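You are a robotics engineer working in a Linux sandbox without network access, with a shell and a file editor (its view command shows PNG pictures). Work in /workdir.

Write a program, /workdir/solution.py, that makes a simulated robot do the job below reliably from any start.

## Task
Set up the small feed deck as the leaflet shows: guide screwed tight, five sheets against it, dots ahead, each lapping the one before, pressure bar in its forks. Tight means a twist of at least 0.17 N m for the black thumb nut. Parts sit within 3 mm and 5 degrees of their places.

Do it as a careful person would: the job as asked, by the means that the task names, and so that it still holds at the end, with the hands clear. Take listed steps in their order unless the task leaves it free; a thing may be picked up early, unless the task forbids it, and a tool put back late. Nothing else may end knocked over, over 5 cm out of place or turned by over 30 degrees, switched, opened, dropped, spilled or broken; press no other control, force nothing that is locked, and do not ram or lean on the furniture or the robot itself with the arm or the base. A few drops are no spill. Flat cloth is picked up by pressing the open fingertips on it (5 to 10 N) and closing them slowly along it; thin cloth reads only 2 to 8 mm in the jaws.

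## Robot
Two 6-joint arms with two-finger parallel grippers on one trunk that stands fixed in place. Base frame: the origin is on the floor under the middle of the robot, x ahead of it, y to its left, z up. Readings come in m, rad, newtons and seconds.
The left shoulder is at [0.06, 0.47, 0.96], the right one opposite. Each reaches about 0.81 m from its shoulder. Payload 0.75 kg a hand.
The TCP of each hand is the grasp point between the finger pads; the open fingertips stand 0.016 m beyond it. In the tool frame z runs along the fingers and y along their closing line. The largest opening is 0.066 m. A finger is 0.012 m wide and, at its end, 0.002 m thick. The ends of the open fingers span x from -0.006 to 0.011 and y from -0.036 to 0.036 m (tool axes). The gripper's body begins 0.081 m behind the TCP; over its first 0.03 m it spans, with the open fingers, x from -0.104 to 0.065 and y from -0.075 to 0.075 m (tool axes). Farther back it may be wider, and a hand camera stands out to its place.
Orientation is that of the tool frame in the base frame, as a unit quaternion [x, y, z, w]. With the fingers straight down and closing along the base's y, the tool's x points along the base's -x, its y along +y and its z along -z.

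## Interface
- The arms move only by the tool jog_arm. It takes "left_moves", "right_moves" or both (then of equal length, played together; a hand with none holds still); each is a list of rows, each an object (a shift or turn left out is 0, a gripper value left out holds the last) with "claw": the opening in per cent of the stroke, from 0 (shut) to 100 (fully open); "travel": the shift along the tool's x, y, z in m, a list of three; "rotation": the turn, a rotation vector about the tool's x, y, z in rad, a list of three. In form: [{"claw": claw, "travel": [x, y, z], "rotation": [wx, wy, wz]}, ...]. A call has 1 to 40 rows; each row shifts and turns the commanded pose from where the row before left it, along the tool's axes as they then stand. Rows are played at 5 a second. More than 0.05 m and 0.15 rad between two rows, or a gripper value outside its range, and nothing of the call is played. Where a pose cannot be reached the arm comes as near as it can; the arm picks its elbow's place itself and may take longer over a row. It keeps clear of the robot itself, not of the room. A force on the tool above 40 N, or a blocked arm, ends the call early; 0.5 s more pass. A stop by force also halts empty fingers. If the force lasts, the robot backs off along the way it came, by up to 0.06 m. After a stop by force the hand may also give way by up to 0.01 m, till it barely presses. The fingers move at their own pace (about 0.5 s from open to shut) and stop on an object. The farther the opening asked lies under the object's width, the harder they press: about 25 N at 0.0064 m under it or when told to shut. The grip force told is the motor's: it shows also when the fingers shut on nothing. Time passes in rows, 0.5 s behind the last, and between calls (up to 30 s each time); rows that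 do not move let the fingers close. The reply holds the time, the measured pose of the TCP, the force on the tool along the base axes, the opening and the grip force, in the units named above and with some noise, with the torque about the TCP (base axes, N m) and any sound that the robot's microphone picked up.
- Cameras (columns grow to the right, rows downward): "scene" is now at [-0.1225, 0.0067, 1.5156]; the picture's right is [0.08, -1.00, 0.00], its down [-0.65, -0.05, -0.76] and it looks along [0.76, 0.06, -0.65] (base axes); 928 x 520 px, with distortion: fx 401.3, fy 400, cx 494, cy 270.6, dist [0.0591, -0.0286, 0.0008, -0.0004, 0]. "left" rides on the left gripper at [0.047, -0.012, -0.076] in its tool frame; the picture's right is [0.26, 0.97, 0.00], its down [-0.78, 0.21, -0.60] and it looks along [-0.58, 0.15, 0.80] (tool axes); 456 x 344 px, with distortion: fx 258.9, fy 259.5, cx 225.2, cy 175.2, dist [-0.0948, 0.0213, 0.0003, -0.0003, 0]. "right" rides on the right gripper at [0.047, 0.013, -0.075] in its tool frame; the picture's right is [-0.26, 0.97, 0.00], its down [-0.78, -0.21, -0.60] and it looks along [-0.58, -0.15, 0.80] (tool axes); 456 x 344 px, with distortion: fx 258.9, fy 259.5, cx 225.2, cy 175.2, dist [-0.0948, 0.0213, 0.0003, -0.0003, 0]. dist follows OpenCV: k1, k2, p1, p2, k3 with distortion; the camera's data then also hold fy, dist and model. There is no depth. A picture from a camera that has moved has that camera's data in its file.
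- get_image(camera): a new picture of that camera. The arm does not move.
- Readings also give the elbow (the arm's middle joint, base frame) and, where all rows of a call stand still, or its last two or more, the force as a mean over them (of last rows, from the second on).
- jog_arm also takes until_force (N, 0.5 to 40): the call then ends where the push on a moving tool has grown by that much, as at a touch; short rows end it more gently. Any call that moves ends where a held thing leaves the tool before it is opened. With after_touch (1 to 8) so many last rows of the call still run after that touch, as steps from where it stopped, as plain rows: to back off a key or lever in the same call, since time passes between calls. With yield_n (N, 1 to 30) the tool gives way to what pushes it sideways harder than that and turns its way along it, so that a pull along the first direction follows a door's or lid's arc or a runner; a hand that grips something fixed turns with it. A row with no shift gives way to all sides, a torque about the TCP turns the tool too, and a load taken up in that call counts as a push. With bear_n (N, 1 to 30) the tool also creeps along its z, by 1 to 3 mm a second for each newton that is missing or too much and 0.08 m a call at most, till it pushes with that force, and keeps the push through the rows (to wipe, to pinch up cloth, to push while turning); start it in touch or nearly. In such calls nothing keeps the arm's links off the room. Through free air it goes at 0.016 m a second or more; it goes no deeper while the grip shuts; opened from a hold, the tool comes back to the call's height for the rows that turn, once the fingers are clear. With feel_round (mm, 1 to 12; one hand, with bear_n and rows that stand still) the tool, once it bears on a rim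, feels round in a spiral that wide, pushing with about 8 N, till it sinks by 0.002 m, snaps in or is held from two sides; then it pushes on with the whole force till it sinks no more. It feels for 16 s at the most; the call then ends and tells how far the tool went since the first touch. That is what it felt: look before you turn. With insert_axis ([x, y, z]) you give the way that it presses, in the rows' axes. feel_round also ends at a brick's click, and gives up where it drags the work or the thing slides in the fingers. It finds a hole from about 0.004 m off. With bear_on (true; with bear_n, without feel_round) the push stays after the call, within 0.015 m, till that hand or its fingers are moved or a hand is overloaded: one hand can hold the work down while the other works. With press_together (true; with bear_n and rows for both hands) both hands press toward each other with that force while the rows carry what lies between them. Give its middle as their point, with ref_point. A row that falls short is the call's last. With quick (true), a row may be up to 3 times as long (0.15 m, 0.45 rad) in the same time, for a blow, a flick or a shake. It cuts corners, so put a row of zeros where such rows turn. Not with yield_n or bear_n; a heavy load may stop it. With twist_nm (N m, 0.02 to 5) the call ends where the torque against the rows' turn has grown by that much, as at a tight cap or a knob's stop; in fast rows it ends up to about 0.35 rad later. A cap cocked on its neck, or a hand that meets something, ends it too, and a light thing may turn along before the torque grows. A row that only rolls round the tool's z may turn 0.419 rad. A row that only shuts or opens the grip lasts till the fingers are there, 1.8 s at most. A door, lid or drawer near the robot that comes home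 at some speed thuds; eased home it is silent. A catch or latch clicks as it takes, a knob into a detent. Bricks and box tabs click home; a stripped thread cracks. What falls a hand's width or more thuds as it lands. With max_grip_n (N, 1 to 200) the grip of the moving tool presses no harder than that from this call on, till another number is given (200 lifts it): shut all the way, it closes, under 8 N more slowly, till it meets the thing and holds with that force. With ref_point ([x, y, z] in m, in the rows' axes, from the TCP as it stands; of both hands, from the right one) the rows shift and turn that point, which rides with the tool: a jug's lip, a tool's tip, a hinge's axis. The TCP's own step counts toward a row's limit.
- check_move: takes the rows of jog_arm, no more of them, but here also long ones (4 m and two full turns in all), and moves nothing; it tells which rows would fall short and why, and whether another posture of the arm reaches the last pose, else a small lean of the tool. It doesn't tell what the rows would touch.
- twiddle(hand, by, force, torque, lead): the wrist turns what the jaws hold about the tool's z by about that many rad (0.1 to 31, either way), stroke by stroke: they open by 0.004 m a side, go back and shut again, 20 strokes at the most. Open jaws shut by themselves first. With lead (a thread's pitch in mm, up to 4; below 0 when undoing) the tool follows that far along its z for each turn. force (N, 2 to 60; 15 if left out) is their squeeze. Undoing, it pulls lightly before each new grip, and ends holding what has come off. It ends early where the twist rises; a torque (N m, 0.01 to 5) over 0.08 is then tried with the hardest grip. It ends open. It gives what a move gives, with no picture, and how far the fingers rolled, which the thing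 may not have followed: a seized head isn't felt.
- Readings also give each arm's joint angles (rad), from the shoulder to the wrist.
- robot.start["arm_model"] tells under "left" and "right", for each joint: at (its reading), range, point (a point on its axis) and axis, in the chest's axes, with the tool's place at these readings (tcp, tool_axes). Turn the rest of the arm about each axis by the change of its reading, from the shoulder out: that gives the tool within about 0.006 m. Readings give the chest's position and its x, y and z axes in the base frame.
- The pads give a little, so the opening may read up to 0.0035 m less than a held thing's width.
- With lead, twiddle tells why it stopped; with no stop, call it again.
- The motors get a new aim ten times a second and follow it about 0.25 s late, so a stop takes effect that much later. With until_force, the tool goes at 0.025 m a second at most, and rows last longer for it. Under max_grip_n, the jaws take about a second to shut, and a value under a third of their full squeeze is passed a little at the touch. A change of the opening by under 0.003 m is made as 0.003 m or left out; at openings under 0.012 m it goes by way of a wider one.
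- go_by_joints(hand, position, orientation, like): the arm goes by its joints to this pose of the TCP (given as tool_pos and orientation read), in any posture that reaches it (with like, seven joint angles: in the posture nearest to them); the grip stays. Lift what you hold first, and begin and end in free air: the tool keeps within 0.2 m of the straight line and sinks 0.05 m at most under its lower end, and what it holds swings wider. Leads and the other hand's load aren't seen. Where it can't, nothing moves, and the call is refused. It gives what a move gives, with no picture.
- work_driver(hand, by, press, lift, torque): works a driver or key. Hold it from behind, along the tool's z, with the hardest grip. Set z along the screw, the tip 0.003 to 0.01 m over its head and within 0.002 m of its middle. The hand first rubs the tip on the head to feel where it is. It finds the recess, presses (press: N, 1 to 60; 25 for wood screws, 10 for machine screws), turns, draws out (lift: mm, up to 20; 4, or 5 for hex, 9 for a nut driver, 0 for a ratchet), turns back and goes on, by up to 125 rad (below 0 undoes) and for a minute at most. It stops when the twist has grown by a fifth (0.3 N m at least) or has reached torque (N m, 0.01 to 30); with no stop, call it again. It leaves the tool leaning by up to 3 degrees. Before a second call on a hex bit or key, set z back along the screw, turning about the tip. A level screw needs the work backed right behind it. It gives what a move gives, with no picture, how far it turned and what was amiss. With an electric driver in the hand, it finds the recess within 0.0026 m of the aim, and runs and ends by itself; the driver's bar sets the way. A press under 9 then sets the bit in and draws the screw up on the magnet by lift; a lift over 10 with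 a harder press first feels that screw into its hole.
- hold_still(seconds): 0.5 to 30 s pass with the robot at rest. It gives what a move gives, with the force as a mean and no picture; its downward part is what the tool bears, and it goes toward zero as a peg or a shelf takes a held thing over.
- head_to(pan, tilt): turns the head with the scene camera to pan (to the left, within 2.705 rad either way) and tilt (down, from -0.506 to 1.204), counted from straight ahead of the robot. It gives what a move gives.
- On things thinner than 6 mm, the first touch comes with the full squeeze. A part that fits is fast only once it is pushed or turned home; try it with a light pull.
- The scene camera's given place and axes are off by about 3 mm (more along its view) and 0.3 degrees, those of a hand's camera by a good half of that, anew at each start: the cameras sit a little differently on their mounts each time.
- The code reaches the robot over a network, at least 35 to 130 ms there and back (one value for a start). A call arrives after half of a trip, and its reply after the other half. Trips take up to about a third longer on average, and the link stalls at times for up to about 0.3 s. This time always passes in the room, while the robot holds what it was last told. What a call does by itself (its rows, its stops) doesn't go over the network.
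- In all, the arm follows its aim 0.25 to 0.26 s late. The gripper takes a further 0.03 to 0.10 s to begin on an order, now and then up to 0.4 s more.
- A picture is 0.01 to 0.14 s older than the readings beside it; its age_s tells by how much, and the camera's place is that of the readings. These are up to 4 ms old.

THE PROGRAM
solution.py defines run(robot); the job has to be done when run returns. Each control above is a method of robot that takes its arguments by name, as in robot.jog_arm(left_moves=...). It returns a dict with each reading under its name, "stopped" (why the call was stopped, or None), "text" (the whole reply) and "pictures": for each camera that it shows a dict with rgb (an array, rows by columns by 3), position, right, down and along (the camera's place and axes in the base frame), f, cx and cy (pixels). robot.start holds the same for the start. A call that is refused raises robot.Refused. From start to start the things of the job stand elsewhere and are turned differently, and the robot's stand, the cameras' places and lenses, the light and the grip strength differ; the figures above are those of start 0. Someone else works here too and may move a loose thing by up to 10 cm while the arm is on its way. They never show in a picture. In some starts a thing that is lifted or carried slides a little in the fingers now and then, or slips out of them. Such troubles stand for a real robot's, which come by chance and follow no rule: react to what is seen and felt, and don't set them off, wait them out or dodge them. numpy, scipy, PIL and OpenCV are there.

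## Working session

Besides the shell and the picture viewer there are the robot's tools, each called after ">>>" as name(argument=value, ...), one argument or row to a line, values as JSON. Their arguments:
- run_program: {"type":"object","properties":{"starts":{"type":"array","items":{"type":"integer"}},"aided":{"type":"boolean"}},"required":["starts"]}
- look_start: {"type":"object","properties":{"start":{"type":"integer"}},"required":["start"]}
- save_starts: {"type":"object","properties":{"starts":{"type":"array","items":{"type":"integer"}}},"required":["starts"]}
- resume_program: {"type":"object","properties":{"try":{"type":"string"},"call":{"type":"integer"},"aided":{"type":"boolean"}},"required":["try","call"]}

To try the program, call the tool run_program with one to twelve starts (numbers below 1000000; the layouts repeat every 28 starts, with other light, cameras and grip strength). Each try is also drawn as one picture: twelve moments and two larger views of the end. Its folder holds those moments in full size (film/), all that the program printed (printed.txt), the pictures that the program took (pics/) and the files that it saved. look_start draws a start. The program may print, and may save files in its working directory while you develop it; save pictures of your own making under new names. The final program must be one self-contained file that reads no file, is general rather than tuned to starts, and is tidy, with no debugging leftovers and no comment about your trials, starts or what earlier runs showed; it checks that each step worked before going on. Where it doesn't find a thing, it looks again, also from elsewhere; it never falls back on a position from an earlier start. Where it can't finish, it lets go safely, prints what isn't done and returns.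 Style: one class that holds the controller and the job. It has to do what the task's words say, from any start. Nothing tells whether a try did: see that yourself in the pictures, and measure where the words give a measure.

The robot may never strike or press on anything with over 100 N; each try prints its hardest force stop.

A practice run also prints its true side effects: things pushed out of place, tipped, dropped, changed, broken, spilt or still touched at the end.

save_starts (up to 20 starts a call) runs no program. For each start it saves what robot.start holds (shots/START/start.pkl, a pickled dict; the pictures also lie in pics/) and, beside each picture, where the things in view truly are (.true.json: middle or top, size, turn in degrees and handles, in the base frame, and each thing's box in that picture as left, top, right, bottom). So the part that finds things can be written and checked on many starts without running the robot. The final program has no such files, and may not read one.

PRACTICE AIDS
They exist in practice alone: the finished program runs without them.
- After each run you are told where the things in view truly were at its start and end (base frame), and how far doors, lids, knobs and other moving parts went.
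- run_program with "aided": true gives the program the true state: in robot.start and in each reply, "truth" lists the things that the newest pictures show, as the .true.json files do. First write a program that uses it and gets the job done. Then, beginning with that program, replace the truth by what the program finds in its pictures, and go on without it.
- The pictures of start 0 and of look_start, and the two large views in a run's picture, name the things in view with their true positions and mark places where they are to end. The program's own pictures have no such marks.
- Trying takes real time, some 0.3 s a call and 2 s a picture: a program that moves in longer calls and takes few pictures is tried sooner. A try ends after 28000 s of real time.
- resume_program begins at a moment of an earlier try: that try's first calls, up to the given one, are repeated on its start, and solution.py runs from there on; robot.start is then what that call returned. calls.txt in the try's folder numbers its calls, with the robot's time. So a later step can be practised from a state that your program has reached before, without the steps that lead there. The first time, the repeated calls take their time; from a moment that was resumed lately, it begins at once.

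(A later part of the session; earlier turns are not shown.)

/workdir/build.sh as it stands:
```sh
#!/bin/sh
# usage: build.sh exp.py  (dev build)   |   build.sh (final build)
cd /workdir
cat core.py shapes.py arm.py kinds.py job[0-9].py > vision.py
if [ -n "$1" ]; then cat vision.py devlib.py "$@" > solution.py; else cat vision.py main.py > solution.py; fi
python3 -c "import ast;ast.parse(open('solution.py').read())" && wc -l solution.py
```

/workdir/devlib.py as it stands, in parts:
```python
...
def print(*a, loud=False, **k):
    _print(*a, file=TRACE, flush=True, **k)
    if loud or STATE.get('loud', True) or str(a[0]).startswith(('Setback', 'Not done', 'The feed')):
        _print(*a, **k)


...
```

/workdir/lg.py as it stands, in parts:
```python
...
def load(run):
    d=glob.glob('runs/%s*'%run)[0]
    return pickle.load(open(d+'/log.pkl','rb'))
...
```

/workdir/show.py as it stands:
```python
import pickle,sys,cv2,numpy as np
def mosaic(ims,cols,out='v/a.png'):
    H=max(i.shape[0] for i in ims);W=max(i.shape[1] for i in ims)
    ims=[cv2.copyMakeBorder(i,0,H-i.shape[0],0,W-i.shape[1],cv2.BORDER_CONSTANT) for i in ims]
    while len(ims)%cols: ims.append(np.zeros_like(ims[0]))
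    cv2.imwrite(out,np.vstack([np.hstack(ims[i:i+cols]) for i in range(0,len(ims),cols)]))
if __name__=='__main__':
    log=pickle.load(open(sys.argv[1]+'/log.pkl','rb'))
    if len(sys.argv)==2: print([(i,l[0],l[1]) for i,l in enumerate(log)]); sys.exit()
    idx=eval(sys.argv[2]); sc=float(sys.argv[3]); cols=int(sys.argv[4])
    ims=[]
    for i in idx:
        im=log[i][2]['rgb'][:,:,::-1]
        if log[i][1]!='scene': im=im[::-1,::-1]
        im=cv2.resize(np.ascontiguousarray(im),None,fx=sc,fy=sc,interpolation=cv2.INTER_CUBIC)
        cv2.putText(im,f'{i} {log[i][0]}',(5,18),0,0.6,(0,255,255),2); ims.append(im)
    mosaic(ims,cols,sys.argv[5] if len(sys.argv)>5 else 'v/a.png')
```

```bash
cd /workdir && ./build.sh full.py
```

```text
1852 solution.py
```

>>> run_program(
  starts=[12,21,16,15,18,8],
  aided=true,
)

```text
start 12: the program ran to its end; ended at 1379 s after 866 calls; force stops 0; side effects: none; picture: runs/041_start12/film.png
truly, at the start (base frame, m): small feed deck middle [0.575, -0.1, 0.774], turned -89.0 degrees; aluminium guide middle [0.572, -0.295, 0.746], turned -89.0 degrees; small tag sheet middle [0.509, 0.089, 0.746], turned 3.0 degrees; small tag sheet middle [0.508, 0.173, 0.746], turned 0.0 degrees; small tag sheet middle [0.507, 0.257, 0.746], turned 2.0 degrees; small tag sheet middle [0.688, 0.149, 0.746], turned -1.0 degrees; small tag sheet middle [0.687, 0.233, 0.746], turned 2.0 degrees; pressure bar middle [0.604, -0.449, 0.758], turned 1.0 degrees; black thumb nut middle [0.426, -0.425, 0.743], turned -171.0 degrees; black thumb nut middle [0.556, -0.396, 0.743], turned -51.0 degrees
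truly, at the end (base frame, m): small feed deck middle [0.575, -0.1, 0.774], turned -89.0 degrees; aluminium guide middle [0.577, -0.022, 0.782], turned -89.0 degrees; small tag sheet middle [0.63, -0.129, 0.78], turned -90.0 degrees; small tag sheet middle [0.585, -0.13, 0.78], turned -90.0 degrees; small tag sheet middle [0.675, -0.129, 0.778], turned -89.0 degrees; small tag sheet middle [0.495, -0.131, 0.78], turned -90.0 degrees; small tag sheet middle [0.539, -0.13, 0.78], turned -89.0 degrees; pressure bar middle [0.682, -0.1, 0.802], turned -89.0 degrees; black thumb nut middle [0.496, -0.011, 0.782], turned -178.0 degrees; black thumb nut middle [0.621, -0.01, 0.782], turned -69.0 degrees; folded red t-shirt middle [0.531, -0.625, 0.761], turned -89.0 degrees; folded red t-shirt middle [0.53, -0.633, 0.74], turned -91.0 degrees
done [11]
g. n. n. b. s. s. s. s. s.
calls 866 pictures 70 cpu 80 t 1379

start 21: the program ran to its end; ended at 1005 s after 511 calls; force stops 0; side effects: none; picture: runs/041_start21/film.png
truly, at the start (base frame, m): small feed deck middle [0.482, 0.057, 0.774], turned -91.0 degrees; aluminium guide middle [0.473, -0.138, 0.746], turned -91.0 degrees; small tag sheet middle [0.42, 0.248, 0.746], turned 1.0 degrees; small tag sheet middle [0.421, 0.332, 0.746], turned -2.0 degrees; small tag sheet middle [0.423, 0.416, 0.746], turned 0.0 degrees; small tag sheet middle [0.601, 0.303, 0.746], turned -3.0 degrees; small tag sheet middle [0.602, 0.387, 0.746], turned 0.0 degrees; pressure bar middle [0.501, -0.292, 0.758], turned -1.0 degrees; black thumb nut middle [0.638, -0.233, 0.743], turned -155.0 degrees; black thumb nut middle [0.379, -0.228, 0.743], turned -43.0 degrees; feed deck board middle [0.587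, 0.055, 0.742], turned -91.0 degrees; feed deck leaflet middle [0.762, 0.053, 0.869], turned -91.0 degrees
truly, at the end (base frame, m): small feed deck middle [0.481, 0.058, 0.774], turned -91.0 degrees; aluminium guide middle [0.485, 0.135, 0.782], turned -91.0 degrees; small tag sheet middle [0.4, 0.029, 0.78], turned -91.0 degrees; small tag sheet middle [0.49, 0.027, 0.78], turned -91.0 degrees; small tag sheet middle [0.445, 0.027, 0.78], turned -91.0 degrees; small tag sheet middle [0.578, 0.026, 0.778], turned -91.0 degrees; small tag sheet middle [0.535, 0.027, 0.78], turned -91.0 degrees; pressure bar middle [0.588, 0.056, 0.802], turned -91.0 degrees; black thumb nut middle [0.405, 0.149, 0.782], turned -105.0 degrees; black thumb nut middle [0.53, 0.147, 0.782], turned -112.0 degrees; folded red t-shirt middle [0.481, -0.475, 0.761], turned -89.0 degrees; folded red t-shirt middle [0.48, -0.483, 0.74], turned -91.0 degrees
Setback: the sheet does not lie at its place.
done [11]
g[1,-1,0] n. n. b. s[-2,0,0] s. s. s[0,-2,0] s.
calls 511 pictures 73 cpu 88 t 1005

start 16: the program ran to its end; ended at 932 s after 241 calls; force stops 1, the hardest at 47 N; side effects: none; picture: runs/041_start16/film.png
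truly, at the start (base frame, m): small feed deck middle [0.493, 0.051, 0.774], turned -89.0 degrees; aluminium guide middle [0.493, -0.144, 0.746], turned -89.0 degrees; small tag sheet middle [0.423, 0.24, 0.746], turned 3.0 degrees; small tag sheet middle [0.421, 0.324, 0.746], turned 0.0 degrees; small tag sheet middle [0.419, 0.408, 0.746], turned 2.0 degrees; small tag sheet middle [0.602, 0.302, 0.746], turned -1.0 degrees; small tag sheet middle [0.6, 0.386, 0.746], turned 2.0 degrees; pressure bar middle [0.587, -0.296, 0.758], turned -4.0 degrees; black thumb nut middle [0.596, -0.227, 0.743], turned -91.0 degrees; black thumb nut middle [0.644, -0.208, 0.743], turned -27.0 degrees
truly, at the end (base frame, m): small feed deck middle [0.493, 0.051, 0.774], turned -89.0 degrees; aluminium guide middle [0.554, 0.125, 0.795], turned -89.0 degrees; small tag sheet middle [0.423, 0.24, 0.746], turned 3.0 degrees; small tag sheet middle [0.421, 0.324, 0.746], turned 0.0 degrees; small tag sheet middle [0.419, 0.408, 0.746], turned 2.0 degrees; small tag sheet middle [0.602, 0.302, 0.746], turned -1.0 degrees; small tag sheet middle [0.6, 0.386, 0.746], turned 2.0 degrees; pressure bar middle [0.587, -0.296, 0.758], turned -4.0 degrees; black thumb nut middle [0.596, -0.227, 0.743], turned -91.0 degrees; black thumb nut middle [0.644, -0.208, 0.743], turned -27.0 degrees; folded red t-shirt middle [0.481, -0.475, 0.761], turned -89.0 degrees; folded red t-shirt middle [0.48, -0.483, 0.74], turned -91.0 degrees
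Setback: the right arm was stopped: stopped in row 1 (right hand): the force on the tool passed its limit at 47 N (the readings are from after the stop); the commanded pose is now the measured one.
Setback: the guide does not lie at its place.
Setback: the guide is not where it should be.
Setback: no hand can take the guide to its place.
Setback: the guide is not where it should be.
Setback: the guide is not where it should be.
Setback: no hand can take the guide to its place.
Setback: the guide is not where it should be.
Setback: no hand can take the guide to its place.
done [0]
g[61,-6,13] n[97,-353,-39] n[174,-370,-39] b[-22,-349,-44] s[-165,221,-32] s[-120,221,-34] s[-75,221,-34] s[-30,221,-34] s[15,221,-34]
calls 241 pictures 73 cpu 617 t 932

start 15: the program ran to its end; ended at 928 s after 356 calls; force stops 0; side effects: none; picture: runs/041_start15/film.png
truly, at the start (base frame, m): small feed deck middle [0.377, 0.05, 0.774], turned -90.0 degrees; aluminium guide middle [0.372, -0.145, 0.746], turned -90.0 degrees; small tag sheet middle [0.312, 0.24, 0.746], turned 2.0 degrees; small tag sheet middle [0.312, 0.324, 0.746], turned -1.0 degrees; small tag sheet middle [0.312, 0.408, 0.746], turned 1.0 degrees; small tag sheet middle [0.492, 0.298, 0.746], turned -2.0 degrees; small tag sheet middle [0.492, 0.382, 0.746], turned 1.0 degrees; pressure bar middle [0.402, -0.299, 0.758], turned 0.0 degrees; black thumb nut middle [0.455, -0.213, 0.743], turned -162.0 degrees; black thumb nut middle [0.213, -0.151, 0.743], turned 168.0 degrees; feed deck board middle [0.482, 0.05, 0.742], turned -90.0 degrees; feed deck leaflet middle [0.658, 0.05, 0.869], turned -90.0 degrees
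truly, at the end (base frame, m): small feed deck middle [0.377, 0.05, 0.774], turned -90.0 degrees; aluminium guide middle [0.378, 0.129, 0.782], turned -90.0 degrees; small tag sheet middle [0.312, 0.24, 0.746], turned 2.0 degrees; small tag sheet middle [0.312, 0.324, 0.746], turned -1.0 degrees; small tag sheet middle [0.312, 0.408, 0.746], turned 1.0 degrees; small tag sheet middle [0.492, 0.298, 0.746], turned -2.0 degrees; small tag sheet middle [0.492, 0.382, 0.746], turned 1.0 degrees; pressure bar middle [0.402, -0.299, 0.758], turned 0.0 degrees; black thumb nut middle [0.424, 0.14, 0.782], turned 176.0 degrees; black thumb nut middle [0.213, -0.151, 0.743], turned 168.0 degrees; folded red t-shirt middle [0.381, -0.475, 0.761], turned -89.0 degrees; folded red t-shirt middle [0.38, -0.483, 0.74], turned -91.0 degrees
Setback: no hand can take the nut to its place.
Setback: no hand can take the nut to its place.
Setback: the nut was not found.
Setback: the nut was not found.
Setback: the nut was not found.
Setback: the nut was not found.
Setback: the nut was not found.
Setback: the nut was not found.
Setback: the nut was not found.
done [3]
g. n. n[125,0,0] b[-83,-349,-44] s[-165,220,-32] s[-120,220,-34] s[-75,220,-34] s[-30,220,-34] s[15,220,-34]
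calls 356 pictures 107 cpu 215 t 928

start 18: the program ran to its end; ended at 1421 s after 834 calls; force stops 0; side effects: none; picture: runs/041_start18/film.png
truly, at the start (base frame, m): small feed deck middle [0.493, -0.145, 0.774], turned -90.0 degrees; aluminium guide middle [0.488, -0.34, 0.746], turned -90.0 degrees; small tag sheet middle [0.429, 0.045, 0.746], turned 2.0 degrees; small tag sheet middle [0.429, 0.129, 0.746], turned -1.0 degrees; small tag sheet middle [0.429, 0.213, 0.746], turned 1.0 degrees; small tag sheet middle [0.609, 0.103, 0.746], turned -2.0 degrees; small tag sheet middle [0.609, 0.187, 0.746], turned 1.0 degrees; pressure bar middle [0.556, -0.495, 0.758], turned 179.0 degrees; black thumb nut middle [0.533, -0.425, 0.743], turned 86.0 degrees; black thumb nut middle [0.605, -0.406, 0.743], turned -3.0 degrees; feed deck board middle [0.598, -0.145, 0.742], turned -90.0 degrees
truly, at the end (base frame, m): small feed deck middle [0.493, -0.145, 0.774], turned -90.0 degrees; aluminium guide middle [0.496, -0.067, 0.782], turned -90.0 degrees; small tag sheet middle [0.594, -0.175, 0.778], turned -90.0 degrees; small tag sheet middle [0.548, -0.175, 0.78], turned -90.0 degrees; small tag sheet middle [0.504, -0.175, 0.78], turned -90.0 degrees; small tag sheet middle [0.458, -0.175, 0.78], turned -90.0 degrees; small tag sheet middle [0.413, -0.175, 0.78], turned -90.0 degrees; pressure bar middle [0.599, -0.204, 0.808], turned 89.0 degrees; black thumb nut middle [0.54, -0.055, 0.782], turned 127.0 degrees; black thumb nut middle [0.415, -0.055, 0.782], turned -11.0 degrees; folded red t-shirt middle [0.481, -0.675, 0.761], turned -89.0 degrees; folded red t-shirt middle [0.48, -0.683, 0.74], turned -91.0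 degrees
Setback: the bar does not lie at its place.
Setback: the bar does not lie at its place.
Setback: the bar does not lie at its place.
Setback: the bar does not lie at its place.
Setback: the bar does not lie at its place.
Setback: the bar does not lie at its place.
Setback: the bar does not lie at its place.
Setback: the bar does not lie at its place.
Setback: the bar does not lie at its place.
done [10]
g. n. n. b[-1,-59,6] s. s. s. s. s.
calls 834 pictures 126 cpu 137 t 1421

start 8: the program ran to its end; ended at 988 s after 491 calls; force stops 0; side effects: none; picture: runs/041_start8/film.png
truly, at the start (base frame, m): small feed deck middle [0.402, 0.057, 0.774], turned -89.0 degrees; aluminium guide middle [0.401, -0.138, 0.746], turned -89.0 degrees; small tag sheet middle [0.334, 0.246, 0.746], turned 3.0 degrees; small tag sheet middle [0.332, 0.33, 0.746], turned 0.0 degrees; small tag sheet middle [0.33, 0.413, 0.746], turned 2.0 degrees; small tag sheet middle [0.512, 0.307, 0.746], turned -1.0 degrees; small tag sheet middle [0.511, 0.391, 0.746], turned 2.0 degrees; pressure bar middle [0.434, -0.291, 0.758], turned 1.0 degrees; black thumb nut middle [0.285, -0.264, 0.743], turned -90.0 degrees; black thumb nut middle [0.495, -0.201, 0.743], turned -26.0 degrees; feed deck board middle [0.507, 0.059, 0.742], turned -89.0 degrees; feed deck leaflet middle [0.683, 0.062, 0.869], turned -89.0 degrees
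truly, at the end (base frame, m): small feed deck middle [0.402, 0.057, 0.774], turned -89.0 degrees; aluminium guide middle [0.403, 0.135, 0.782], turned -89.0 degrees; small tag sheet middle [0.368, 0.027, 0.78], turned -89.0 degrees; small tag sheet middle [0.459, 0.027, 0.78], turned -89.0 degrees; small tag sheet middle [0.323, 0.026, 0.78], turned -89.0 degrees; small tag sheet middle [0.414, 0.027, 0.78], turned -89.0 degrees; small tag sheet middle [0.503, 0.028, 0.778], turned -89.0 degrees; pressure bar middle [0.508, 0.06, 0.802], turned -89.0 degrees; black thumb nut middle [0.322, 0.146, 0.782], turned -141.0 degrees; black thumb nut middle [0.447, 0.148, 0.782], turned -31.0 degrees; folded red t-shirt middle [0.381, -0.475, 0.761], turned -89.0 degrees; folded red t-shirt middle [0.38, -0.483, 0.74], turned -91.0 degrees
Setback: the bar is held up on its way down.
done [11]
g. n. n. b. s. s[1,-1,0] s. s. s.
calls 491 pictures 68 cpu 79 t 988
```

```bash
cd /workdir && cat truth.py && python3 - <<'E'
import json,glob
for s in range(28):
    T=json.load(open(glob.glob(f'shots/{s}/pics/*scene.true.json')[0]))
    T=T if isinstance(T,list) else T.get('things',T)
    d=[t for t in T if t['name']=='small feed deck'][0]
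    out=[]
    for t in T:
        if 'bar' in t['name'] or 'nut' in t['name'] or 'guide' in t['name']:
            out.append('%s(%d,%d,%s)'%(t['name'].split()[-1],1000*(t['centre'][0]-d['centre'][0]),1000*(t['centre'][1]-d['centre'][1]),t['yaw']))
    print(s,d['centre'][:2],d['yaw'],out,[t['yaw'] for t in T if 'sheet' in t['name']])
E
```

```text
import json,numpy as np
def things(i):
    seen={};
    for c in ['scene','left','right']:
        for t in json.load(open(f'shots/{i}/pics/000_{c}.true.json'))['things']:
            seen[(t['name'],tuple(t['centre']))]=t
    return list(seen.values())
if __name__=='__main__':
  for i in range(28):
    T=things(i); d=[t for t in T if t['name']=='small feed deck'][0]
    a=np.radians(d['yaw']+90); Rm=np.array([[np.cos(a),np.sin(a)],[-np.sin(a),np.cos(a)]])
    f=lambda n:[np.round(Rm@(np.array(t['centre'][:2])-d['centre'][:2])*1000).astype(int).tolist() for t in T if t['name']==n]
    st=np.array(d['centre'][:2])+Rm.T@[0.04,0.095]
    print(i,d['centre'],d['yaw'],'g',f('aluminium guide'),'b',f('pressure bar'),'n',f('black thumb nut'),'s',f('small tag sheet')[:1],len(f('small tag sheet')),'reach L %.3f R %.3f'%(np.hypot(*(st-[0.06,0.47])),np.hypot(*(st-[0.06,-0.47]))), set(t['name'] for t in T)-{'small feed deck','aluminium guide','pressure bar','black thumb nut','small tag sheet','feed deck board','feed deck leaflet','folded red t-shirt'} or '')
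0 [0.544, -0.093] -88.0 ['guide(0,-194,-88.0)', 'bar(33,-348,2.0)', 'nut(-37,-262,-110.0)', 'nut(56,-284,112.0)'] [4.0, 1.0, 3.0, 0.0, 3.0]
1 [0.491, 0.003] -89.0 ['guide(0,-195,-89.0)', 'bar(34,-348,1.0)', 'nut(73,-291,30.0)', 'nut(142,-188,-28.0)'] [3.0, 0.0, 2.0, -1.0, 2.0]
2 [0.434, -0.05] -90.0 ['guide(-5,-195,-90.0)', 'bar(26,-349,0.0)', 'nut(-15,-291,-122.0)', 'nut(153,-225,169.0)'] [2.0, -1.0, 1.0, -2.0, 1.0]
3 [0.527, -0.15] -90.0 ['guide(-5,-194,-90.0)', 'bar(25,-349,0.0)', 'nut(76,-260,167.0)', 'nut(118,-270,179.0)'] [2.0, -1.0, 1.0, -2.0, 1.0]
4 [0.451, -0.153] -90.0 ['guide(-5,-194,-90.0)', 'bar(24,-348,0.0)', 'nut(-159,-159,115.0)', 'nut(-134,-309,52.0)'] [2.0, -1.0, 1.0, -2.0, 1.0]
5 [0.477, -0.043] -90.0 ['guide(-4,-195,-90.0)', 'bar(27,-349,0.0)', 'nut(82,-264,-106.0)', 'nut(-134,-284,-124.0)'] [2.0, -1.0, 1.0, -2.0, 1.0]
6 [0.394, -0.141] -90.0 ['guide(-5,-195,-90.0)', 'bar(25,-349,0.0)', 'nut(-142,-190,13.0)', 'nut(100,-289,-151.0)'] [2.0, -1.0, 1.0, -2.0, 1.0]
7 [0.45, -0.098] -90.0 ['guide(-5,-194,-90.0)', 'bar(25,-349,0.0)', 'nut(-90,-292,77.0)', 'nut(150,-256,98.0)'] [2.0, -1.0, 1.0, -2.0, 1.0]
8 [0.402, 0.057] -89.0 ['guide(-1,-195,-89.0)', 'bar(31,-348,1.0)', 'nut(-117,-321,-90.0)', 'nut(92,-258,-26.0)'] [3.0, 0.0, 2.0, -1.0, 2.0]
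9 [0.385, -0.095] -89.0 ['guide(0,-194,-89.0)', 'bar(33,-348,1.0)', 'nut(23,-289,37.0)', 'nut(-138,-198,6.0)'] [3.0, 0.0, 2.0, -1.0, 2.0]
10 [0.377, -0.1] -90.0 ['guide(-5,-194,-90.0)', 'bar(25,-349,0.0)', 'nut(-144,-158,98.0)', 'nut(135,-204,-109.0)'] [2.0, -1.0, 1.0, -2.0, 1.0]
11 [0.447, -0.047] -90.0 ['guide(-5,-195,-90.0)', 'bar(24,-348,0.0)', 'nut(-157,-180,148.0)', 'nut(92,-293,134.0)'] [2.0, -1.0, 1.0, -2.0, 1.0]
12 [0.575, -0.1] -89.0 ['guide(-3,-194,-89.0)', 'bar(29,-349,1.0)', 'nut(-148,-324,-171.0)', 'nut(-18,-296,-51.0)'] [3.0, 0.0, 2.0, -1.0, 2.0]
13 [0.453, 0.004] -91.0 ['guide(-8,-195,-91.0)', 'bar(19,-349,-1.0)', 'nut(-125,-295,69.0)', 'nut(94,-275,-123.0)'] [1.0, -2.0, 0.0, -3.0, 0.0]
14 [0.476, -0.095] -90.0 ['guide(-6,-194,-90.0)', 'bar(23,-349,0.0)', 'nut(112,-284,115.0)', 'nut(52,-288,-7.0)'] [2.0, -1.0, 1.0, -2.0, 1.0]
15 [0.377, 0.05] -90.0 ['guide(-5,-195,-90.0)', 'bar(25,-349,0.0)', 'nut(78,-263,-162.0)', 'nut(-164,-201,168.0)'] [2.0, -1.0, 1.0, -2.0, 1.0]
16 [0.493, 0.051] -89.0 ['guide(0,-194,-89.0)', 'bar(93,-347,-4.0)', 'nut(102,-278,-91.0)', 'nut(151,-259,-27.0)'] [3.0, 0.0, 2.0, -1.0, 2.0]
17 [0.377, 0.0] -90.0 ['guide(-5,-195,-90.0)', 'bar(25,-349,0.0)', 'nut(93,-288,28.0)', 'nut(141,-182,-121.0)'] [2.0, -1.0, 1.0, -2.0, 1.0]
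18 [0.493, -0.145] -90.0 ['guide(-5,-195,-90.0)', 'bar(63,-350,179.0)', 'nut(40,-280,86.0)', 'nut(111,-261,-3.0)'] [2.0, -1.0, 1.0, -2.0, 1.0]
19 [0.427, -0.05] -90.0 ['guide(-5,-195,-90.0)', 'bar(25,-349,0.0)', 'nut(78,-284,-106.0)', 'nut(156,-250,-174.0)'] [2.0, -1.0, 1.0, -2.0, 1.0]
20 [0.441, -0.044] -91.0 ['guide(-8,-195,-91.0)', 'bar(19,-349,-1.0)', 'nut(-168,-310,98.0)', 'nut(148,-230,54.0)'] [1.0, -2.0, 0.0, -3.0, 0.0]
21 [0.482, 0.057] -91.0 ['guide(-9,-195,-91.0)', 'bar(19,-349,-1.0)', 'nut(156,-290,-155.0)', 'nut(-102,-285,-43.0)'] [1.0, -2.0, 0.0, -3.0, 0.0]
22 [0.451, -0.041] -92.0 ['guide(-11,-194,-92.0)', 'bar(14,-349,-2.0)', 'nut(-165,-301,179.0)', 'nut(111,-260,-6.0)'] [0.0, -3.0, -1.0, -4.0, -1.0]
23 [0.527, -0.05] -90.0 ['guide(-5,-195,-90.0)', 'bar(25,-349,0.0)', 'nut(-158,-212,38.0)', 'nut(-33,-278,109.0)'] [2.0, -1.0, 1.0, -2.0, 1.0]
24 [0.379, -0.001] -90.0 ['guide(-5,-195,-90.0)', 'bar(24,-349,0.0)', 'nut(153,-282,176.0)', 'nut(-132,-282,-115.0)'] [2.0, -1.0, 1.0, -2.0, 1.0]
25 [0.377, 0.0] -90.0 ['guide(-5,-195,-90.0)', 'bar(25,-349,0.0)', 'nut(-148,-252,-58.0)', 'nut(156,-172,-69.0)'] [2.0, -1.0, 1.0, -2.0, 1.0]
26 [0.427, 0.0] -90.0 ['guide(-7,-172,-90.0)', 'bar(25,-349,0.0)', 'nut(160,-288,-174.0)', 'nut(-9,-266,-45.0)'] [2.0, -1.0, 1.0, -2.0, 1.0]
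27 [0.475, -0.095] -90.0 ['guide(-5,-194,-90.0)', 'bar(24,-349,0.0)', 'nut(-113,-248,-10.0)', 'nut(50,-266,-149.0)'] [2.0, -1.0, 1.0, -2.0, 1.0]
```

View /workdir/runs/041_start18/film.png

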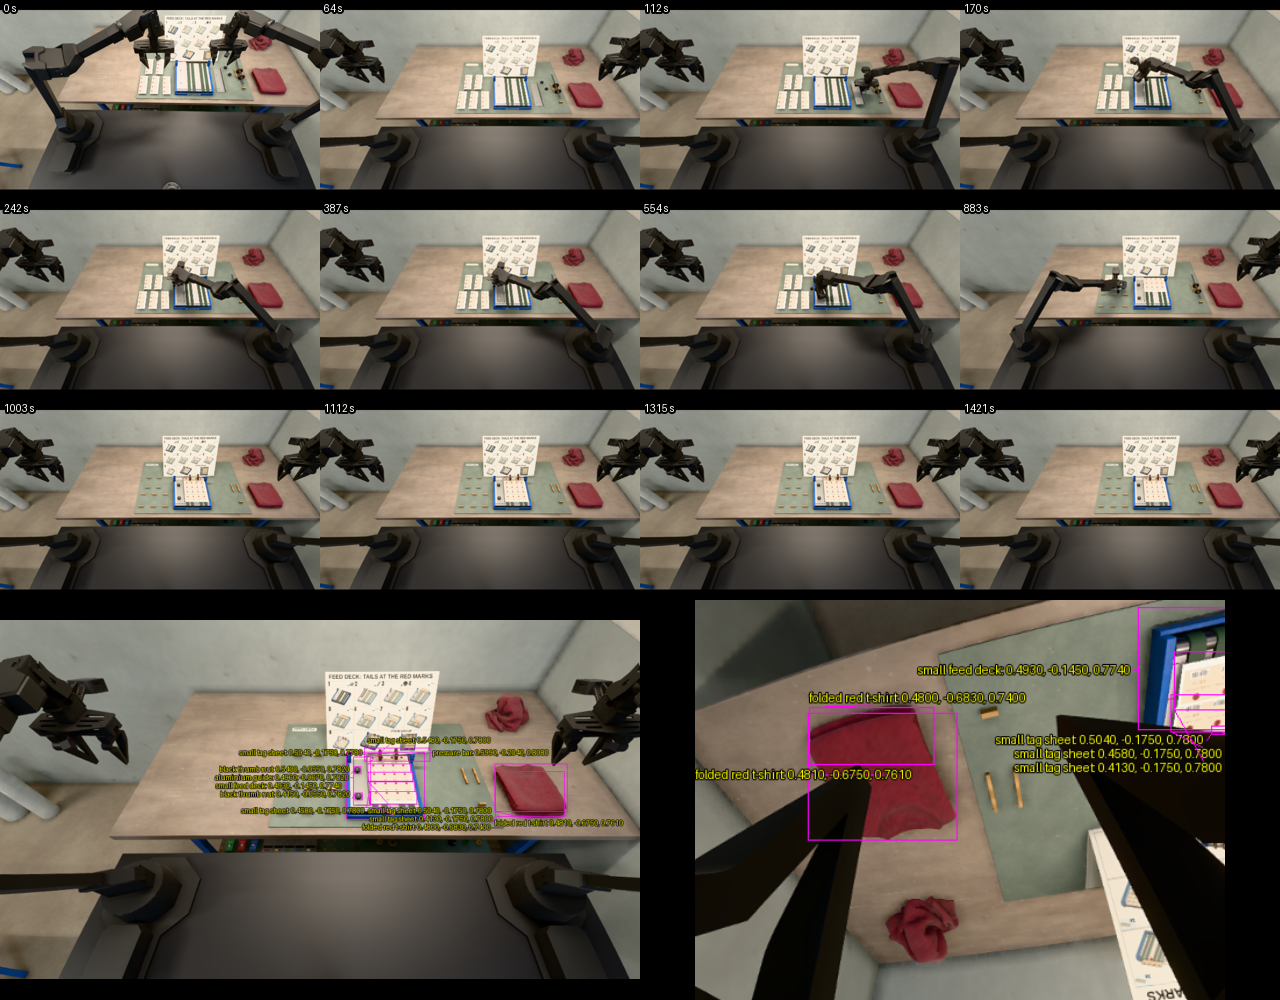

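```bash
cd /workdir && cat lg.py zoom.py && python3 lg.py 041_start18 | tail -80 | head -30; grep -n "step 11" runs/041_start18/trace.txt; awk '/step 11/,0' runs/041_start18/trace.txt | grep -v "steer\|settle\|held" | head -60
```

```text
"""python3 lg.py RUN "[idx]" scale cols [nofit]: mosaic of logged pictures with fits"""
import pickle,sys,cv2,numpy as np,glob
from show import mosaic
def load(run):
    d=glob.glob('runs/%s*'%run)[0]
    return pickle.load(open(d+'/log.pkl','rb'))
def render(e,sc,fits=True,txt=''):
    im=cv2.resize(np.ascontiguousarray(e['picture']['rgb'][:,:,::-1]),None,fx=sc,fy=sc,interpolation=cv2.INTER_CUBIC)
    if fits:
        for f in e['fits']:
            for u,g in zip(f['px'],f['good']):
                cv2.circle(im,tuple(int(a*16) for a in (u+0.5)*sc-0.5),12,(0,255,0) if g else (0,0,255),-1,cv2.LINE_AA,4)
    if e['cam']!='scene': im=np.ascontiguousarray(im[::-1,::-1])
    cv2.putText(im,txt,(5,18),0,0.6,(0,255,255),2)
    return im
if __name__=='__main__':
    log=load(sys.argv[1])
    if len(sys.argv)==2: print([(i,l['call'],l['cam'][0],''.join(f['name'][0] for f in l['fits'])) for i,l in enumerate(log)]); sys.exit()
    idx=eval(sys.argv[2]); sc=float(sys.argv[3]); cols=int(sys.argv[4])
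    mosaic([render(log[i],sc if log[i]['cam']!='scene' or len(idx)==1 else sc/2,len(sys.argv)<6,'%d c%d %s'%(i%len(log),log[i]['call'],log[i]['cam'])) for i in idx],cols)
"""python3 zoom.py RUN "[idx]" x y half scale cols gamma : crops (upright coordinates)"""
import sys,cv2,numpy as np
from lg import load,render
from show import mosaic
log=load(sys.argv[1]); idx=eval(sys.argv[2]); x,y,h=map(int,sys.argv[3:6]); sc=float(sys.argv[6]); cols=int(sys.argv[7]); g=float(sys.argv[8])
ims=[]
for i in idx:
    e=dict(log[i]); e['picture']=dict(e['picture'],rgb=np.uint8(255*(e['picture']['rgb']/255.)**g))
    im=render(e,sc,len(sys.argv)>9)
    im=np.ascontiguousarray(im[max(0,int((y-h)*sc)):int((y+h)*sc),max(0,int((x-h)*sc)):int((x+h)*sc)])
    cv2.putText(im,str(i),(5,18),0,0.6,(0,255,255),2); ims.append(im)
mosaic(ims,cols)
[(0, 8, 's', 'DDDSSSSSSSSSSSSSSSSSSSSBBBBBGGGGGNNNNNNNNNN'), (1, 11, 'l', 'D'), (2, 14, 'l', 'D'), (3, 17, 'l', 'D'), (4, 20, 'l', 'D'), (5, 24, 'r', 'D'), (6, 27, 'r', 'D'), (7, 30, 'r', 'D'), (8, 33, 'r', 'D'), (9, 36, 's', 'GGGGGGGGG'), (10, 38, 'r', 'DGGGGGGGGG'), (11, 40, 'r', 'DGGG'), (12, 42, 'r', 'DGGG'), (13, 47, 'r', 'G'), (14, 53, 'r', 'DGG'), (15, 77, 'r', 'DFFF'), (16, 79, 'r', 'DNNN'), (17, 84, 'r', 'N'), (18, 89, 'r', 'DNN'), (19, 91, 'r', 'DNN'), (20, 101, 'r', 'DNN'), (21, 103, 'r', 'D'), (22, 189, 'r', 'DNN'), (23, 191, 'r', 'DNNN'), (24, 197, 'r', 'N'), (25, 201, 'r', 'DNN'), (26, 203, 'r', 'DNN'), (27, 218, 'r', 'DNN'), (28, 220, 'r', 'D'), (29, 265, 'r', 'DNN'), (30, 267, 'r', 'DSS'), (31, 274, 'r', 'S'), (32, 278, 'r', 'DSS'), (33, 289, 'r', 'DSSS'), (34, 294, 'r', 'S'), (35, 299, 'r', 'DSS'), (36, 304, 'r', 'DSS'), (37, 312, 'r', 'DSSS'), (38, 315, 'l', 'DSS'), (39, 322, 'l', 'S'), (40, 326, 'l', 'DSS'), (41, 336, 'r', 'DSSS'), (42, 341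, 'r', 'S'), (43, 346, 'r', 'DSS'), (44, 352, 'r', 'DSS'), (45, 363, 'r', 'DSSS'), (46, 366, 'l', 'DSS'), (47, 372, 'l', 'S'), (48, 377, 'l', 'DSS'), (49, 394, 'r', 'DSSS'), (50, 399, 'r', 'S'), (51, 406, 'r', 'DSS'), (52, 411, 'r', 'DSS'), (53, 419, 'r', 'DSSS'), (54, 422, 'l', 'DSS'), (55, 428, 'l', 'S'), (56, 433, 'l', 'DSS'), (57, 440, 'l', 'DSS'), (58, 448, 'r', 'DSSS'), (59, 451, 'l', 'DSS'), (60, 455, 'l', 'S'), (61, 459, 'l', 'DSS'), (62, 466, 'l', 'DSS'), (63, 475, 'r', 'DSSS'), (64, 477, 'r', 'DBBB'), (65, 482, 'r', 'B'), (66, 487, 'r', 'DBB'), (67, 492, 'r', 'DBB'), (68, 507, 'r', 'DBB'), (69, 510, 's', 'DDD'), (70, 512, 'r', 'DBB'), (71, 514, 'r', 'DBB'), (72, 522, 'r', 'B'), (73, 526, 'r', 'DBB'), (74, 533, 'r', 'DBB'), (75, 547, 'r', 'DBBB'), (76, 550, 's', 'DDD'), (77, 552, 'r', 'DBB'), (78, 554, 'r', 'DBB'), (79, 568, 'r', 'B'), (80, 576, 'r', 'DBB'), (81, 580, 'r', 'DBB'), (82, 594, 'r', 'DBB'), (83, 597, 's', 'DDD'), (84, 599, 'r', 'DBB'), (85, 601, 'r', 'DBB'), (86, 606, 'r', 'B'), (87, 614, 'r', 'DBB'), (88, 620, 'r', 'DBB'), (89, 633, 'r', 'DBB'), (90, 636, 's', 'DDD'), (91, 638, 'r', 'DBB'), (92, 640, 'r', 'DBB'), (93, 646, 'r', 'B'), (94, 656, 'r', 'DBB'), (95, 660, 'r', 'DBB'), (96, 674, 'r', 'DBB'), (97, 677, 's', 'DDD'), (98, 679, 'r', 'DBB'), (99, 681, 'r', 'DBB'), (100, 687, 'r', 'B'), (101, 694, 'r', 'DBB'), (102, 699, 'r', 'DBB'), (103, 713, 'r', 'DBB'), (104, 716, 's', 'DDD'), (105, 718, 'r', 'DBB'), (106, 720, 'r', 'DBB'), (107, 727, 'r', 'B'), (108, 732, 'r', 'DBB'), (109, 736, 'r', 'DBB'), (110, 750, 'r', 'DBB'), (111, 753, 's', 'DDD'), (112, 755, 'r', 'DBB'), (113, 757, 'r', 'DBB'), (114, 767, 'r', 'B'), (115, 773, 'r', 'DBB'), (116, 778, 'r', 'DBB'), (117, 790, 'r', 'DBB'), (118, 793, 's', 'DDD'), (119, 795, 'r', 'DBB'), (120, 797, 'r',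 'DBB'), (121, 806, 'r', 'B'), (122, 813, 'r', 'DBB'), (123, 817, 'r', 'DBB'), (124, 831, 'r', 'DBB'), (125, 834, 's', '')]
1042:#### step 11 the pressure bar in its forks
#### step 11 the pressure bar in its forks
  [475-475] lies_at False bar [   6.3  -349.48   21.5   -13.21    0.05   -0.75] err [ 57.8  -1.5   0.5   4.   13.2 179.   -0.9]
  [475-475] plan right cost 0.3 staged False grip [  31.21    0.      7.63   -0.   -170.     -0.  ] end [107.3    0.    66.     6.28  -6.28 -89.84]
  [475-476] travel 
      pic 64 right fit DECK share 0.00 n 0 rms 9.00 step [0. 0. 0. 0. 0. 0.] sd [0.89 0.84 0.88 0.2  0.18 0.18]
      pic 64 right fit BAR share 0.71 n 295 rms 0.35 step [-1.97 -0.9  -1.44 -0.   -0.37  0.43] sd [0.07 0.22 0.3  2.   0.25 0.16]
      pic 64 right fit BAR share 0.70 n 291 rms 0.34 step [-0.23  0.84 -1.43 -0.   -0.36  0.44] sd [0.07 0.22 0.3  2.   0.25 0.16]
      pic 64 right fit BAR share 0.71 n 296 rms 0.44 step [-0.21 -0.2  -0.61  0.    0.17 -0.15] sd [0.05 0.19 0.2  0.3  0.17 0.14]
  [477-477] recognise True bar [   4.18 -350.15   20.88  -13.21    0.22   -0.45] err [ 60.   -0.8   1.1   4.   13.2 179.   -0.7]
      pic 65 right fit BAR share 0.59 n 186 rms 0.42 step [ 0.35 -0.39 -0.17 -0.   -0.17  0.17] sd [0.06 0.14 0.18 0.3  0.16 0.1 ]
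  [475-485] pick 
  [485-486] travel 
      pic 66 right fit DECK share 0.59 n 22 rms 0.14 step [-0.46 -0.02 -0.29  0.01  0.03 -0.05] sd [0.27 0.85 0.72 0.18 0.17 0.13]
      pic 66 right fit BAR share 0.73 n 95 rms 0.21 step [-0.04 -0.14 -0.37 -0.15  0.    0.05] sd [0.1  0.07 0.28 0.21 0.3  0.12]
      pic 66 right fit BAR share 0.73 n 96 rms 0.24 step [-0.04 -0.13 -0.39 -0.14  0.    0.05] sd [0.1  0.07 0.29 0.21 0.3  0.12]
      pic 67 right fit DECK share 0.61 n 20 rms 0.15 step [-0.   -0.   -0.17  0.03  0.01 -0.13] sd [0.25 0.85 0.72 0.18 0.18 0.13]
      pic 67 right fit BAR share 0.80 n 105 rms 0.20 step [-0.04  0.01 -0.01  0.02 -0.   -0.09] sd [0.11 0.07 0.27 0.21 0.3  0.12]
      pic 67 right fit BAR share 0.80 n 105 rms 0.20 step [-0.04  0.   -0.01  0.02 -0.   -0.09] sd [0.1  0.07 0.27 0.21 0.3  0.12]
  [503-505] let_go 
  [505-506] travel 
      pic 68 right fit DECK share 0.84 n 234 rms 0.40 step [-0.15  0.27 -0.17  0.03 -0.08 -0.01] sd [0.28 0.34 0.13 0.11 0.11 0.08]
      pic 68 right fit BAR share 0.79 n 266 rms 0.47 step [ 1.45  0.56  0.45 -5.13  0.05 -0.57] sd [0.2  0.07 0.28 0.25 2.   0.26]
      pic 68 right fit BAR share 0.78 n 262 rms 0.46 step [-0.75  0.56  0.45 -5.11 -0.08 -3.56] sd [0.2  0.07 0.28 0.26 2.   0.26]
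  [507-507] recognise True bar [108.75   0.56  66.45  -4.05  -4.01 -90.51] err [ -1.8 -59.2   5.6  16.    5.1  89.  -90.8]
  [505-507] lies_at False bar [108.75   0.56  66.45  -4.05  -4.01 -90.51] err [ -1.8 -59.2   5.6  16.    5.1  89.  -90.8]
Setback: the bar does not lie at its place.
  [507-507] free_hands 
      pic 69 scene fit DECK share 0.81 n 540 rms 0.28 step [-2.86 -0.19 -0.49 -0.01 -0.03 -0.11] sd [1.17 0.37 1.37 0.18 0.18 0.15]
      pic 69 scene fit DECK share 0.60 n 401 rms 0.31 step [-5.38 -0.43 -1.08 -0.03  0.01 -0.14] sd [1.14 0.37 1.41 0.19 0.19 0.17]
      pic 69 scene fit DECK share 0.59 n 392 rms 0.35 step [ 2.22 -0.05 -0.35 -0.03 -0.03 -0.06] sd [1.25 0.36 1.37 0.19 0.19 0.16]
  [510-511] travel 
      pic 70 right fit DECK share 0.91 n 205 rms 0.37 step [ 0.15  0.35 -0.26 -0.01 -0.03 -0.01] sd [0.3  0.34 0.14 0.11 0.11 0.09]
      pic 70 right fit BAR share 0.78 n 250 rms 0.45 step [-0.03 -0.01 -0.1  -0.23 -0.   -0.15] sd [0.23 0.08 0.31 0.25 2.   0.27]
      pic 70 right fit BAR share 0.78 n 250 rms 0.45 step [-0.03 -0.01 -0.1  -0.23 -0.   -0.15] sd [0.23 0.08 0.31 0.25 2.   0.27]
  [512-512] recognise True bar [108.72   0.56  66.35  -4.24  -4.19 -90.65] err [ -1.7 -59.2   5.7  16.    5.4  89.  -90.9]
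  [510-512] lies_at False bar [108.72   0.56  66.35  -4.24  -4.19 -90.65] err [ -1.7 -59.2   5.7  16.    5.4  89.  -90.9]
  [512-512] plan right cost 0.7 staged False grip [  31.21    0.      7.63   -0.   -170.     -0.  ] end [107.3    0.    66.     6.28  -6.28 -89.84]
  [512-513] travel 
      pic 71 right fit DECK share 0.82 n 162 rms 0.56 step [ 0.11  0.19 -0.21  0.04  0.06 -0.06] sd [0.25 0.52 0.5  0.15 0.13 0.08]
      pic 71 right fit BAR share 0.71 n 299 rms 0.42 step [-0.36 -0.57 -0.75 -1.05  0.   -0.4 ] sd [0.14 0.09 0.28 0.24 1.99 0.26]
      pic 71 right fit BAR share 0.72 n 301 rms 0.42 step [ 1.34 -0.57 -0.74 -1.05  0.   -0.4 ] sd [0.14 0.09 0.28 0.24 1.99 0.26]
  [514-514] recognise True bar [108.37  -0.01  65.6    6.61 -16.86 -89.61] err [ -1.4 -58.6   6.4  16.   16.3  89.  -91.3]
      pic 72 right fit BAR share 0.71 n 224 rms 0.47 step [-0.22  0.01  0.29  0.06 -0.   -0.01] sd [0.08 0.08 0.21 0.17 0.3  0.09]
  [512-524] pick 
  [524-525] travel 
      pic 73 right fit DECK share 0.54 n 15 rms 0.14 step [-0.46 -0.02 -0.24  0.    0.04 -0.02] sd [0.25 0.73 0.67 0.17 0.16 0.13]
      pic 73 right fit BAR share 0.82 n 107 rms 0.17 step [ 0.42 -0.41  0.02  0.73  0.    0.08] sd [0.1  0.07 0.27 0.21 0.3  0.11]
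      pic 73 right fit BAR share 0.82 n 107 rms 0.17 step [ 0.42 -0.41  0.02  0.74  0.01  0.08] sd [0.1  0.07 0.27 0.21 0.3  0.11]
      pic 74 right fit DECK share 0.61 n 20 rms 0.15 step [-0.22 -0.02 -0.2   0.02  0.02 -0.07] sd [0.24 0.75 0.68 0.17 0.17 0.13]
      pic 74 right fit BAR share 0.77 n 100 rms 0.26 step [ 0.01 -0.01  0.04  0.    0.    0.01] sd [0.11 0.07 0.27 0.21 0.3  0.11]
      pic 74 right fit BAR share 0.77 n 100 rms 0.26 step [ 0.01 -0.    0.03  0.01  0.    0.01] sd [0.11 0.07 0.27 0.21 0.3  0.11]
  [543-545] let_go 
  [545-546] travel 
      pic 75 right fit DECK share 0.80 n 199 rms 0.40 step [-0.01  0.38 -0.1  -0.03 -0.04 -0.  ] sd [0.3  0.34 0.14 0.11 0.11 0.09]
      pic 75 right fit BAR share 0.26 n 88 rms 0.64 step [-2.99  2.19  1.23 -2.58  0.06 -1.76] sd [0.89 0.27 1.12 0.33 2.   0.28]
      pic 75 right fit BAR share 0.51 n 146 rms 0.60 step [ 2.84  1.05 -1.05 -0.74  0.05 -0.86] sd [0.68 0.22 0.82 0.3  2.   0.24]
      pic 75 right fit BAR share 0.68 n 206 rms 0.51 step [-3.53 -1.35 -0.1   0.29 -0.    2.69] sd [0.23 0.08 0.25 0.17 0.3  0.17]
  [547-547] recognise True bar [114.71   1.73  65.55  -4.86  -4.69 -91.08] err [ -2.7 -59.4   6.4  43.    6.1  88.  -91.4]
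  [545-547] lies_at False bar [114.71   1.73  65.55  -4.86  -4.69 -91.08] err [ -2.7 -59.4   6.4  43.    6.1  88.  -91.4]
Setback: the bar does not lie at its place.
```

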